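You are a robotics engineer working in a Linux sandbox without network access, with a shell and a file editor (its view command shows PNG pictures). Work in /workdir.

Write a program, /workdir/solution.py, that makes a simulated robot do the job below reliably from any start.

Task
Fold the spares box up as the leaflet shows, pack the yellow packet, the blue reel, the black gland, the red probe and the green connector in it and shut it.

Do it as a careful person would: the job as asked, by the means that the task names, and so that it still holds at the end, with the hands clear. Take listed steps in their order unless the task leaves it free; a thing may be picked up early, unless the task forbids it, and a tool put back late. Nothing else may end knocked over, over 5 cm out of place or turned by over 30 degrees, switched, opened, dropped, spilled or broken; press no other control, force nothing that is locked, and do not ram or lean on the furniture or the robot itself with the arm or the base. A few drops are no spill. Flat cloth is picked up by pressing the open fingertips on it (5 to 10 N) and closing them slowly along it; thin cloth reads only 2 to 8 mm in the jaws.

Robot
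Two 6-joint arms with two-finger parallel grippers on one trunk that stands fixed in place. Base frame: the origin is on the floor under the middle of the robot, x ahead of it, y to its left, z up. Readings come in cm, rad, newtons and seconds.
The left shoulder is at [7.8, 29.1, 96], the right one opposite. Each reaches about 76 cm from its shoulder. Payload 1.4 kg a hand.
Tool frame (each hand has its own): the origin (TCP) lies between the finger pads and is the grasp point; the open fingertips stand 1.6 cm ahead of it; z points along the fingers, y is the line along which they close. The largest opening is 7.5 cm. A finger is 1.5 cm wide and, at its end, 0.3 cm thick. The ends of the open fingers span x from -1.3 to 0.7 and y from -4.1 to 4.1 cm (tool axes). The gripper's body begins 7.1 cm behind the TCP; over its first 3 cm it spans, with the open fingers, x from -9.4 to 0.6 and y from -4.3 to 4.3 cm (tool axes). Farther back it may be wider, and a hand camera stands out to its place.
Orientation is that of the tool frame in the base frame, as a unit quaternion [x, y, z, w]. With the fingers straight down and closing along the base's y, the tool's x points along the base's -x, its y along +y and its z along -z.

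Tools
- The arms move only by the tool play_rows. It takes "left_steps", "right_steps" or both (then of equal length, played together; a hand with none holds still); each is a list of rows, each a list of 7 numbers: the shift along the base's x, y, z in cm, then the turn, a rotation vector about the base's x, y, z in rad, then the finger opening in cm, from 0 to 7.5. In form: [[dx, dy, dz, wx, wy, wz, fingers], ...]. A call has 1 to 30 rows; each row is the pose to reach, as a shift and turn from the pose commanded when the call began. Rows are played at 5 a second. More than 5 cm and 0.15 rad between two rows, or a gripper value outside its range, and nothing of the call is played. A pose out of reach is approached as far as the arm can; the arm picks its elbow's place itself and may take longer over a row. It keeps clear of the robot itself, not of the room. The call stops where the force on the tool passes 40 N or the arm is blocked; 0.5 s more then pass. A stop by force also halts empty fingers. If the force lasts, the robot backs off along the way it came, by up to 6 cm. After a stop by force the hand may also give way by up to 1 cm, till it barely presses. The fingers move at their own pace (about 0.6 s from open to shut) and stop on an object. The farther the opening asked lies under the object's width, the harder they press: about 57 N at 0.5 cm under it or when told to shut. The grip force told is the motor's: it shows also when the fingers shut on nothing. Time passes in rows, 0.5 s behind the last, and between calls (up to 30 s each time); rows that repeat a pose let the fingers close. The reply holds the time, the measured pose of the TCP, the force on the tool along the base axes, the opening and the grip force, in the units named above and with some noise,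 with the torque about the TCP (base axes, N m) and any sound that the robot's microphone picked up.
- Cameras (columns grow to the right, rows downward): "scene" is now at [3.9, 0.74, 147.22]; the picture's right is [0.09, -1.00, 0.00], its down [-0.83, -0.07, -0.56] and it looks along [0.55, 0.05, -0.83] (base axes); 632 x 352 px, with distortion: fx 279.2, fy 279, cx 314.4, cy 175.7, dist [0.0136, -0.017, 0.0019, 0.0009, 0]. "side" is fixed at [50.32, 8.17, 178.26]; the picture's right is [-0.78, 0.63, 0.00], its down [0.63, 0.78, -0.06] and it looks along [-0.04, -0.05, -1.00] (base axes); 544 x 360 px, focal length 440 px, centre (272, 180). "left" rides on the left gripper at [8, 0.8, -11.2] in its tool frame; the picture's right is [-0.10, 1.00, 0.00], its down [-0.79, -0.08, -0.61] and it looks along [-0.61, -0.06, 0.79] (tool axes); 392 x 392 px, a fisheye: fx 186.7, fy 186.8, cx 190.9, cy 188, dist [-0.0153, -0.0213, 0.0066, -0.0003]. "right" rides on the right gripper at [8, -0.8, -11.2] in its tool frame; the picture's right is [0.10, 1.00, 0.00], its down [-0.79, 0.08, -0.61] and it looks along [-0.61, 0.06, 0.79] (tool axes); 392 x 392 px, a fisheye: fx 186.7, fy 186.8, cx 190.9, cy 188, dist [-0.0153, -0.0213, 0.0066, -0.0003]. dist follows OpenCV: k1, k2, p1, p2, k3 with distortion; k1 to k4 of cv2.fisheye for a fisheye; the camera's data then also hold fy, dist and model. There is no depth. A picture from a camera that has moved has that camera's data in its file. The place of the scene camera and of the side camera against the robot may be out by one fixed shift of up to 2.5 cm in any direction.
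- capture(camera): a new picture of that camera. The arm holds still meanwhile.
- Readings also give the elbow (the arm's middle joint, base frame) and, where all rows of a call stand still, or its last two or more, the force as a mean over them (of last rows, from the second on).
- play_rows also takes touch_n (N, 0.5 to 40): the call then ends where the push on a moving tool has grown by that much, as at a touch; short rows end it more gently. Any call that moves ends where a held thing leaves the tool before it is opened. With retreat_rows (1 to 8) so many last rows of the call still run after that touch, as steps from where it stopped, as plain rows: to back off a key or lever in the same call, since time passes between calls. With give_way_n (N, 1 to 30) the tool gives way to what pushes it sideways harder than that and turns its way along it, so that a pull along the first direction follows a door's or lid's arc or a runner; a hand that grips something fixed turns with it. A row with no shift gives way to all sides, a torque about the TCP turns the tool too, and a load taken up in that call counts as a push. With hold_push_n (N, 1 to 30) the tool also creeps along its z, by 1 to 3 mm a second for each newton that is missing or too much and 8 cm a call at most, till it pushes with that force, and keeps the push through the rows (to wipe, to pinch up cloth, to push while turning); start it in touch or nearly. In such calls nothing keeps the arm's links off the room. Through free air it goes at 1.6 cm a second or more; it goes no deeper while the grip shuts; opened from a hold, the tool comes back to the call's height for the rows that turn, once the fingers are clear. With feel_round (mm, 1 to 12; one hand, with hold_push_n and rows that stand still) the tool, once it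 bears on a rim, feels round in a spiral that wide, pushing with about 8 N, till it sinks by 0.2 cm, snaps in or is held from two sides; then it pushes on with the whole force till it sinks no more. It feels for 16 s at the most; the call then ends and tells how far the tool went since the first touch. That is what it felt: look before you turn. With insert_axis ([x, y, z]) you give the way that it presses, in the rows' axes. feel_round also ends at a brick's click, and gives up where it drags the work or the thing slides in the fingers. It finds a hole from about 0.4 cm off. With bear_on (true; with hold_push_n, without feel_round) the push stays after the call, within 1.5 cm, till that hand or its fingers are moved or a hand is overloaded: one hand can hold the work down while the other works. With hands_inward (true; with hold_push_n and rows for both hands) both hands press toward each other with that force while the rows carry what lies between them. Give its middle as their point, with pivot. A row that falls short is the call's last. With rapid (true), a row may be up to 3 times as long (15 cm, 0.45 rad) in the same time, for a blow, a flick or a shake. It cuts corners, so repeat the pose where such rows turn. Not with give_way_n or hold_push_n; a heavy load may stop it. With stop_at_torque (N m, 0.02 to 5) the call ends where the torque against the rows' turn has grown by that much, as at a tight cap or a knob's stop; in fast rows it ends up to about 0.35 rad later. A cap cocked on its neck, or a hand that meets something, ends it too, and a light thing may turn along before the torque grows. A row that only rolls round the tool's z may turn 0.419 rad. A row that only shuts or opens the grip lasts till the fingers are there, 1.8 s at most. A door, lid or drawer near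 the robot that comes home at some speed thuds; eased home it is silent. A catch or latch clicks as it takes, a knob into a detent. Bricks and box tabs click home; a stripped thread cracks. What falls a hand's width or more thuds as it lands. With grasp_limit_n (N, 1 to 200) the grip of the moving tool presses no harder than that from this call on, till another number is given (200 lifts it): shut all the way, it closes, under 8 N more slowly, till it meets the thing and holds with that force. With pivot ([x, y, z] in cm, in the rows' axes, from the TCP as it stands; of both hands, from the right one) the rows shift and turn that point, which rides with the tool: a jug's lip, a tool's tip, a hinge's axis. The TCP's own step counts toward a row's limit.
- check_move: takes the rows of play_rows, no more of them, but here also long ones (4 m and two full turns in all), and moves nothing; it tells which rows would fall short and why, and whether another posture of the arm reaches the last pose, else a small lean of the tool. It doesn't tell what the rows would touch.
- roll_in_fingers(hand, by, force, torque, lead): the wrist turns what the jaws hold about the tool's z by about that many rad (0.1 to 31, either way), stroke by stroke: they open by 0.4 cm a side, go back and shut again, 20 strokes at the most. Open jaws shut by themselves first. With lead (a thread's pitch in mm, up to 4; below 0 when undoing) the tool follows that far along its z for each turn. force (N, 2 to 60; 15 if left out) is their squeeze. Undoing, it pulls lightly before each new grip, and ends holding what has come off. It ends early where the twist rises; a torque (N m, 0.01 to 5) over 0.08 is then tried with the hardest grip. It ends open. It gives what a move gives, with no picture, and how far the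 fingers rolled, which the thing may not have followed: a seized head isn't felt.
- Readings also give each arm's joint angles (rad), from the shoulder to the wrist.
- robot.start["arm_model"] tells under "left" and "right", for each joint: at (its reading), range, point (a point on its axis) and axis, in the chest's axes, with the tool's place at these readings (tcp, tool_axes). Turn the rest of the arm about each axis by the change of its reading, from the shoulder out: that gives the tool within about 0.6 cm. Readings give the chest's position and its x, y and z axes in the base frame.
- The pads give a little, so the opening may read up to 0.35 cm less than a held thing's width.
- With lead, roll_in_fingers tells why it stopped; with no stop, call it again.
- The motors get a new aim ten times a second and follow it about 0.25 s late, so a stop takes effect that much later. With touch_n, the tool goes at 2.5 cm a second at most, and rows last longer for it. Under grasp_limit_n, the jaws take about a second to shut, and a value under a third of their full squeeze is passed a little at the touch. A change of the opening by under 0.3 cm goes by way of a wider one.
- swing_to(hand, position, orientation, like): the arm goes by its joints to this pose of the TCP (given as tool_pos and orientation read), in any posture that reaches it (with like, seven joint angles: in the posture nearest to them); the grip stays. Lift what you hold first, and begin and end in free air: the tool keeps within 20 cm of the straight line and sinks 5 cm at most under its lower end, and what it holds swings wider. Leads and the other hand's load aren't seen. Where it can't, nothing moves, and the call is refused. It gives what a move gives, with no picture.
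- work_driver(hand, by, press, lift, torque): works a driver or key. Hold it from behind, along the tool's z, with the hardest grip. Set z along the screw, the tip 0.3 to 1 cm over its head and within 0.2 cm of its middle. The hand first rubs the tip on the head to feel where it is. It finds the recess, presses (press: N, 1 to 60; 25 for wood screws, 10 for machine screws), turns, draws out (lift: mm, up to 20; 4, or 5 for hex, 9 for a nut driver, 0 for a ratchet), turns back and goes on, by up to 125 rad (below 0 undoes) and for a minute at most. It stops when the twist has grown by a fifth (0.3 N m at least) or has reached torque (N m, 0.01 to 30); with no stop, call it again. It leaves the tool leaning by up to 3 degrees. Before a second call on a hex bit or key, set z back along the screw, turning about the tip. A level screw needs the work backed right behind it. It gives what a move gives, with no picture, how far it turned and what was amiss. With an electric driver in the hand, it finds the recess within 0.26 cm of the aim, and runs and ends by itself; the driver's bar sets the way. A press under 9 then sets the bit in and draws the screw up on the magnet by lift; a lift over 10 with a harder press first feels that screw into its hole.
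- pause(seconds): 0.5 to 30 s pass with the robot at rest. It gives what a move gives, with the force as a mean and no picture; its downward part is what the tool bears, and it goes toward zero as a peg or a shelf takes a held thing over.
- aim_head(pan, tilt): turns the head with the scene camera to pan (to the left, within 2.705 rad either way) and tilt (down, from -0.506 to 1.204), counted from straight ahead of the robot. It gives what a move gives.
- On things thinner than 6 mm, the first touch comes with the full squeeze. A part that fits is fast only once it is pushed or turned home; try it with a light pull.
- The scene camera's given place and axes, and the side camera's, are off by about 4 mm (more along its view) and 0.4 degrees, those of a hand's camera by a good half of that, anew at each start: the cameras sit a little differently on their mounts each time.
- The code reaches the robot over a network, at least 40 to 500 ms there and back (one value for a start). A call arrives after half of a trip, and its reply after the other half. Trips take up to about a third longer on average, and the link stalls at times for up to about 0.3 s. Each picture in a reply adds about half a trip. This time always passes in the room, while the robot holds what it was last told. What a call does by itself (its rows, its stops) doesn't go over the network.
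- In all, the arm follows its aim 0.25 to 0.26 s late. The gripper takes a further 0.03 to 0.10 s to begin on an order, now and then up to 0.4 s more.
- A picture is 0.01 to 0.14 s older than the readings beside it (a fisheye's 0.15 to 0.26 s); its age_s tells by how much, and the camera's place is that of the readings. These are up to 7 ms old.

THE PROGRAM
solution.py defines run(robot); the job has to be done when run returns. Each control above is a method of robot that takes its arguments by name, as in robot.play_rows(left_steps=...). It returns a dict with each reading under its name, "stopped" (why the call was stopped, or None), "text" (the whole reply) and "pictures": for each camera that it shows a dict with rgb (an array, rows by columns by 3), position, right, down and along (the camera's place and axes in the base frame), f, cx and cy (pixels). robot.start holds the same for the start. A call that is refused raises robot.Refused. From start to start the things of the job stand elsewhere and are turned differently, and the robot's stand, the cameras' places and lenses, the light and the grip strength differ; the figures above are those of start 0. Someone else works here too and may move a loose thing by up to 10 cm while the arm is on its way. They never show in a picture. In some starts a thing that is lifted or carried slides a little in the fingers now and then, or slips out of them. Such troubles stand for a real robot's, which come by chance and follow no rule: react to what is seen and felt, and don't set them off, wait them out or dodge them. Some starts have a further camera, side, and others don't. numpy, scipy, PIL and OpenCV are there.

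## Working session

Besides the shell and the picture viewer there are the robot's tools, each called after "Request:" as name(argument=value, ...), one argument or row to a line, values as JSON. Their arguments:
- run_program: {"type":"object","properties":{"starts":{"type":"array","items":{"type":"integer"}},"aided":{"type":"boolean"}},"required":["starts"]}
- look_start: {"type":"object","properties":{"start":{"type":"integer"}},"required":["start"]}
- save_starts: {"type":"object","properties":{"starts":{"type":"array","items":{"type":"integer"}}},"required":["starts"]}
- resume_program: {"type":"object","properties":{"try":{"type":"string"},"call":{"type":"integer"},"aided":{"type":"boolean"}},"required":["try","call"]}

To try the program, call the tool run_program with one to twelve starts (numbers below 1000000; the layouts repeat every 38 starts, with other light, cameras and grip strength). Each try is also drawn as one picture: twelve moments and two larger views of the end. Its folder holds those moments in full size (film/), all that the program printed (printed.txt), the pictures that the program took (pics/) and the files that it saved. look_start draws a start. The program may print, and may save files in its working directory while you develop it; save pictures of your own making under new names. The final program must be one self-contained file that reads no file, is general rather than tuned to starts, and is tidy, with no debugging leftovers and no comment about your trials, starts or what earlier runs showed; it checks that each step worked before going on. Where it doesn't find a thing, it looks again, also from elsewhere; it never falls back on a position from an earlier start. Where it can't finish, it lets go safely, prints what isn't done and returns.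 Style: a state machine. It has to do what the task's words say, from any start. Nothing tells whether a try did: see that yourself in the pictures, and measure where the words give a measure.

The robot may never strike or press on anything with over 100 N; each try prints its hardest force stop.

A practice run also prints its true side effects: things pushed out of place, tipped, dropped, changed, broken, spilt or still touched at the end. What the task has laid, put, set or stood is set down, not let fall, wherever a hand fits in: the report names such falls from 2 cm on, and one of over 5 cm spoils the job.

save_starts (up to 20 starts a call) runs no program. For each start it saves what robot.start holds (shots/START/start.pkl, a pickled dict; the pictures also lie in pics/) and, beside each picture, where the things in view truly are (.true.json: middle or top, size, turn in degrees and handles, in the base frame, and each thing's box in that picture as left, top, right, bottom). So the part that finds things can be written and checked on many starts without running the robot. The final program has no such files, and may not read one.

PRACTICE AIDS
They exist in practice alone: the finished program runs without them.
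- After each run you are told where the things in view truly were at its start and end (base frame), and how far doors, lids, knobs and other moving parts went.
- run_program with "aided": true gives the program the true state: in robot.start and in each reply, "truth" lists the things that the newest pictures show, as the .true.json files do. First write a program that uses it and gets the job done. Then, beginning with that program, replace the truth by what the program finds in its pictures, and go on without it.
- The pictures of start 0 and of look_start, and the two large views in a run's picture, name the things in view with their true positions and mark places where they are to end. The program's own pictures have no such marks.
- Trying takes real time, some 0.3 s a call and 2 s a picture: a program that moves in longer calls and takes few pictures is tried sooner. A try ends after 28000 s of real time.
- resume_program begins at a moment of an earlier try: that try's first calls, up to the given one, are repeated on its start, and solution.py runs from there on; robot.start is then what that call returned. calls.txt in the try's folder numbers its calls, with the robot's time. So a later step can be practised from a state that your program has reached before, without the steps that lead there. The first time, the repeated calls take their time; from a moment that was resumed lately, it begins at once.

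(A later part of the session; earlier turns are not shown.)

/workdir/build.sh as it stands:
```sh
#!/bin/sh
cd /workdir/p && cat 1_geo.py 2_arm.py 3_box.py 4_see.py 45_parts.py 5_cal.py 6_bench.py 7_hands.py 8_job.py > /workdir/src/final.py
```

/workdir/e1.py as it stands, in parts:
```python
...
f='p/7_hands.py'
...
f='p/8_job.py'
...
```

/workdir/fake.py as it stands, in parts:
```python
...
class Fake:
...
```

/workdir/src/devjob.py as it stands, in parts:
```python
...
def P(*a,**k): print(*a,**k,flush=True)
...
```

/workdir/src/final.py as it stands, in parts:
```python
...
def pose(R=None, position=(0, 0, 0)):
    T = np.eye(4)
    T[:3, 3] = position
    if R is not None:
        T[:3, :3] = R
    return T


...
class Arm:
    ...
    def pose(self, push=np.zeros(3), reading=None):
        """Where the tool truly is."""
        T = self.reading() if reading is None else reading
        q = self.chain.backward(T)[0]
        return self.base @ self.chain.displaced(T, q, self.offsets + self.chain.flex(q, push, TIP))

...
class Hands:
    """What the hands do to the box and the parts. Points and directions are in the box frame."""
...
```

View /workdir/v/seq2.png

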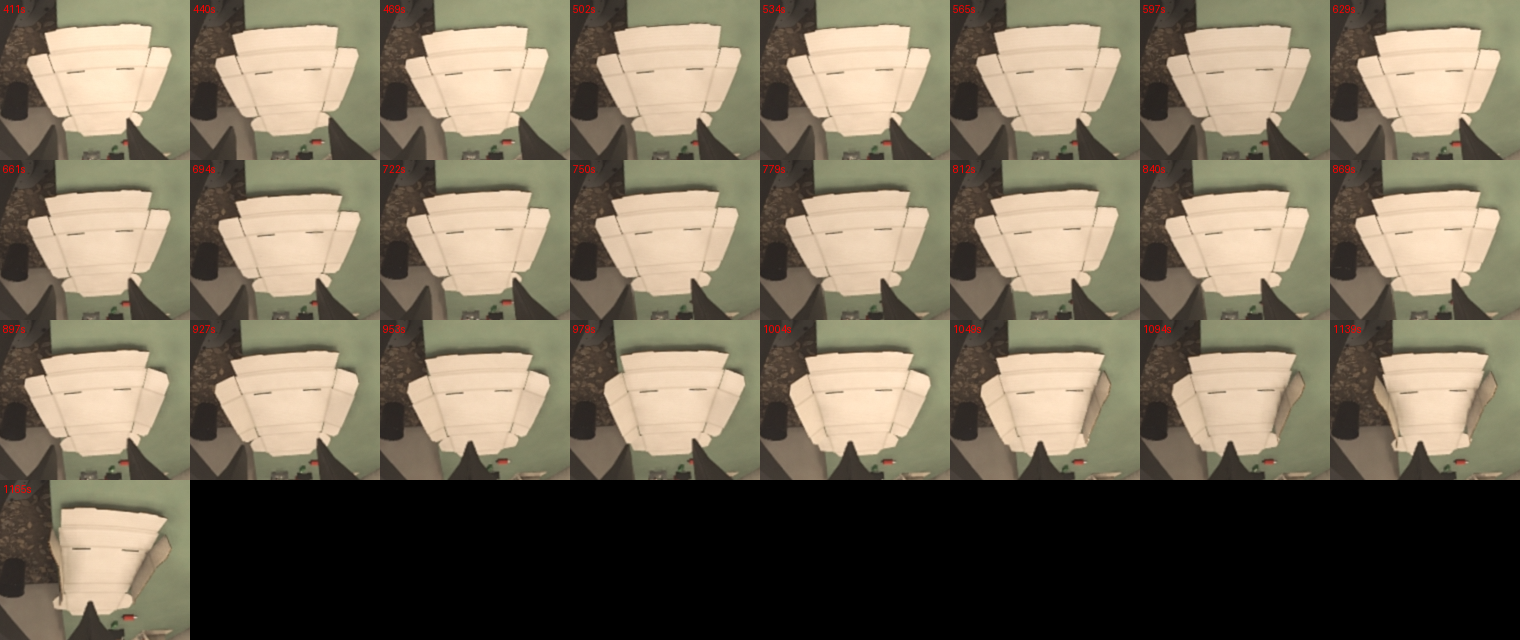

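```bash
cd /workdir; ./build.sh; cat fk.sh; wc -l fk*.py fake*.py src/fake*.py 2>/dev/null; f=$(grep -o '[a-z0-9_/]*\.py' fk.sh | head -1); cat $f | cut -c1-200
```

```text
#!/bin/sh
python3 fake.py "$@" 2>&1 | grep -v 'rise leave\|^pinch_up\|^fold_ear' | grep '===\|margin\|drag\|draw_\|END\|Stopped\|Error\|<.* -[0-9.]*>\|<.* 0\.[0-8]>' | cut -c1-100 | awk '{printf "%s%s", (/===/?"\n":" | "), $0}' | tr -s ' '
  75 fake.py
  75 total
"offline dry run: kinematic robot, scripted box"
import sys,runpy,os; sys.path.insert(0,'/workdir/src')
import tools, devjob
from devjob import *
class Fake:
    class Refused(Exception): pass
    def __init__(s,n):
        s.start=tools.start(n); s.st={k:v for k,v in s.start.items() if k!='pictures'}; s.T=T=tools.truth(n)
        for k in TN.values(): T[k]=dict(name=k,now=0,pivot=[0,0,0],centre=[0,0,0])
        s.st['truth']=list(T.values()); s.start['truth']=s.st['truth']
    def reply(s,**k): s.st['clock']+=.4; return dict(s.st,stopped=None,text='',**k)
    limit=0
    def play_rows(s,**kw):
        s.limit=kw.get('grasp_limit_n',s.limit)
        for h in ('left','right'):
            rows=kw.get(h+'_steps')
            if rows:
                a=np.array([[0]*7]+rows); assert len(rows)<=30 and np.linalg.norm(np.diff(a[:,:3],axis=0),axis=1).max()<5.01
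                r=rows[-1]; s.st[h+'_tool_pos']=list(np.array(s.st[h+'_tool_pos'])+r[:3]); s.st[h+'_finger_gap']=max(r[6],4.2 if s.limit==30 else .85)
                s.st[h+'_orientation']=list((Rotation.from_rotvec(r[3:6])*Rotation.from_quat(s.st[h+'_orientation'])).as_quat()); n=len(rows)
        s.st['clock']+=n/5+.5; return s.reply()
    def capture(s,camera): return s.reply(pictures={camera:s.start['pictures'].get(camera)})
    def pause(s,seconds): s.st['clock']+=seconds; return s.reply()
    def swing_to(s,hand,position,orientation,like=None): s.st[hand+'_tool_pos']=position; s.st[hand+'_orientation']=orientation; return s.reply()
    def aim_head(s,**k): return s.reply()
def setang(**k):
    for h,v in k.items(): f.T[TN[h]]['now']=v
def after(name,fn):
    o=getattr(Hands,name)
    def g(s,*a): r=o(s,*a); fn(s,*a); return r
    setattr(Hands,name,g)
devjob.log=lambda *a,**k:None; Rig.move=devjob._move
after('drag',lambda s,G:f.T['spares box'].update(centre=[*G[:2,3],72.1],yaw=bearing(G[:,0])))
after('pinch_up',lambda s,a,n,t,k:setang(**{n:t+25}))
after('push_over',lambda s,a,n,*r:setang(**{n:53 if n=='flap' else 88}))
after('pinch_over',lambda s,a,n:setang(**{n:102}))
after('fold_ear',lambda s,a,n:setang(**{n:92}))
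after('lock_front',lambda s:setattr(s.rig,'clicks',2) or setang(**{'front wall':90,'wall top':90,'inner wall':90}))
after('lift_lid',lambda s:setang(**{'back wall':18,'lid':5})); after('raise_lid',lambda s:setang(**{'back wall':35,'lid':8})); after('tuck_flap',lambda s,*a:setang(**{'back wall':90,'lid':90}))
after('pick',lambda s,a,p,r:setattr(f,'held',(p,r)))
def placed(s,a,w):
    t=f.T[f.held[0].name]; t.update(centre=list(w.point),yaw=bearing(w.pose[:,1])-90-f.held[1][0]-90*(t['size'][0]<t['size'][1])); P('    at',w.point[:2])
after('put',placed); after('draw_closer',lambda s,a,p:f.T[p.name]['centre'].__setitem__(0,f.T[p.name]['centre'][0]-8))
def cal(s,ov):
    middle=apply(s.box.pose,(0,6,0)); shift=np.clip(middle - (44, -2, TABLE), (-2, -12, 0), (4, 4, 0))
    P('table',s.front_edge,s.left_edge,s.leaflet,'stations',[sum(any(arm.margin([looking(vec(x,y*arm.side,z)+k*shift,middle,az*arm.side)])>.7 for k in (1,0)) for x,y,z,az in s.STATIONS) for arm in s.r
      [sum(arm.margin([looking(vec(*e)*(1,arm.side,1),vec(*t,TABLE)*(1,arm.side,1),az*arm.side)])>1 for e,t,az in s.LOOKOUTS) for arm in s.rig.arms]); return True
Bench.calibrate=cal
def fb(s):
    v=View(f.start['pictures']['scene'],None); s.box=fit_box([v],Box(truebox()))[0]; d=truebox()[:3,3]-s.box.pose[:3,3]; v.pose=pose(None,d)@v.pose; s.box=Box(truebox()); _mt(s,v)
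    Q=np.array([f.T[p.name]['centre'] for p in PARTS]); s.left_edge=max(s.left_edge,31,Q[:,1].max()+3); s.rig.shelf=vec(s.front_edge+24,s.left_edge+1)
    y=s.rig.horizon[0]; far=np.where(abs(y)<22,s.leaflet,85)
    for q in Q:
        if q[0]>s.leaflet-3: far[abs(y-q[1])<10]=99
    s.rig.horizon=y,far; x,y=PLAN[...,0],PLAN[...,1]
    s.room=np.min([x-s.front_edge,s.left_edge-y,y-(s.left_edge-97),np.maximum(s.leaflet-x,abs(y)-22)],0); s.overview(); return v
_mt=Bench.map_table; Bench.map_table=lambda s,v:None; Bench.find_blank=fb; Rig.view=lambda s,a=None:None
def fp(s,parts):
    s.overview()
    for p in parts: s.places[p]=trueplace(p)
Bench.find_parts=fp; Bench.locate=lambda s,p,a:True
_go=Rig.move
def mv(s,paths,*a,**k):
    for arm,p in paths.items():
        p=[w for w in p if w.pose is not None]
        if p:
            t=arm.trim; arm.trim=np.zeros(6); m=arm.margin(p); arm.trim=t
            if m<.3: P('      margin',arm.name,'%.1f'%m,*[f.name for f in traceback.extract_stack()[-7:-1] if f.name not in ('g','go','run','working','__exit__')])
    return _go(s,paths,*a,**k)
Rig.move=mv
def look(s): s.watch(); s.box=Box(truebox(),trueangles())
Bench.look=look
if os.environ.get('X'): snap=lambda *a,**k:None; exec(open(os.environ['X']).read())
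for n in map(int,sys.argv[1:]):
    P('=== start',n); f=Fake(n); D.T={x['name']:x for x in f.start['truth']}; t=time.process_time(); D.job=Job(f); D.job.run(); P('END',D.job.step.name,'%.0f s cpu %.0f'%(f.st['clock'],time.process_ti
```

```bash
cd /workdir; cat > xinj.py <<'E'
import random
_pr=Fake.play_rows
def pr(s,**kw):
    u=random.random(); names=[f.name for f in traceback.extract_stack()]
    if u<(0.35 if 'fold_ear' in names else 0.03) and not ('travel' in names and 'carry' not in names):
        kw={k:(v[:1] if k.endswith('_steps') else v) for k,v in kw.items()}
        return dict(_pr(s,**kw),stopped='row 1: the force passed 40 N' if u<0.01 else 'row 1: a held thing left the tool')
    return _pr(s,**kw)
Fake.play_rows=pr
_fe=Hands.fold_ear
def fe(s,arm,name): _fe(s,arm,name); P('EAR opening %.1f z %.1f'%(arm.opening,arm.pose()[2,3]))
Hands.fold_ear=fe
random.seed(1)
E
X=xinj.py timeout 550 python3 fake.py 3 15 16 20 2>&1 | grep '===\|EAR op\|END\|Error\|Traceback\|Stopped because' | cut -c1-90 | tr '\n' '|'; cp src/final.py solution.py; rm -rf bak/p_n; cp -r p bak/p_n; diff runs/076_start200/solution.py solution.py | grep -c '^>'
```

```text
=== start 3|EAR opening 3.8 z 80.1|EAR opening 3.8 z 80.1|EAR opening 3.8 z 80.1|EAR opening 3.8 z 80.1|Stopped because shutting the lid failed. Not done: shutting the box.|END SHUT 1887 s cpu 9|=== start 15|EAR opening 3.8 z 80.1|EAR opening 3.8 z 80.1|EAR opening 3.8 z 80.1|EAR opening 3.8 z 80.1|Stopped because shutting the lid failed. Not done: shutting the box.|END SHUT 1734 s cpu 8|=== start 16|EAR opening 3.8 z 80.1|EAR opening 3.8 z 80.1|EAR opening 3.8 z 80.1|EAR opening 3.8 z 80.1|Stopped because shutting the lid failed. Not done: shutting the box.|END SHUT 1872 s cpu 9|=== start 20|EAR opening 3.8 z 80.1|EAR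 opening 3.8 z 80.1|EAR opening 3.8 z 80.1|EAR opening 3.8 z 80.1|Stopped because shutting the lid failed. Not done: shutting the box.|END SHUT 1691 s cpu 8|7
```

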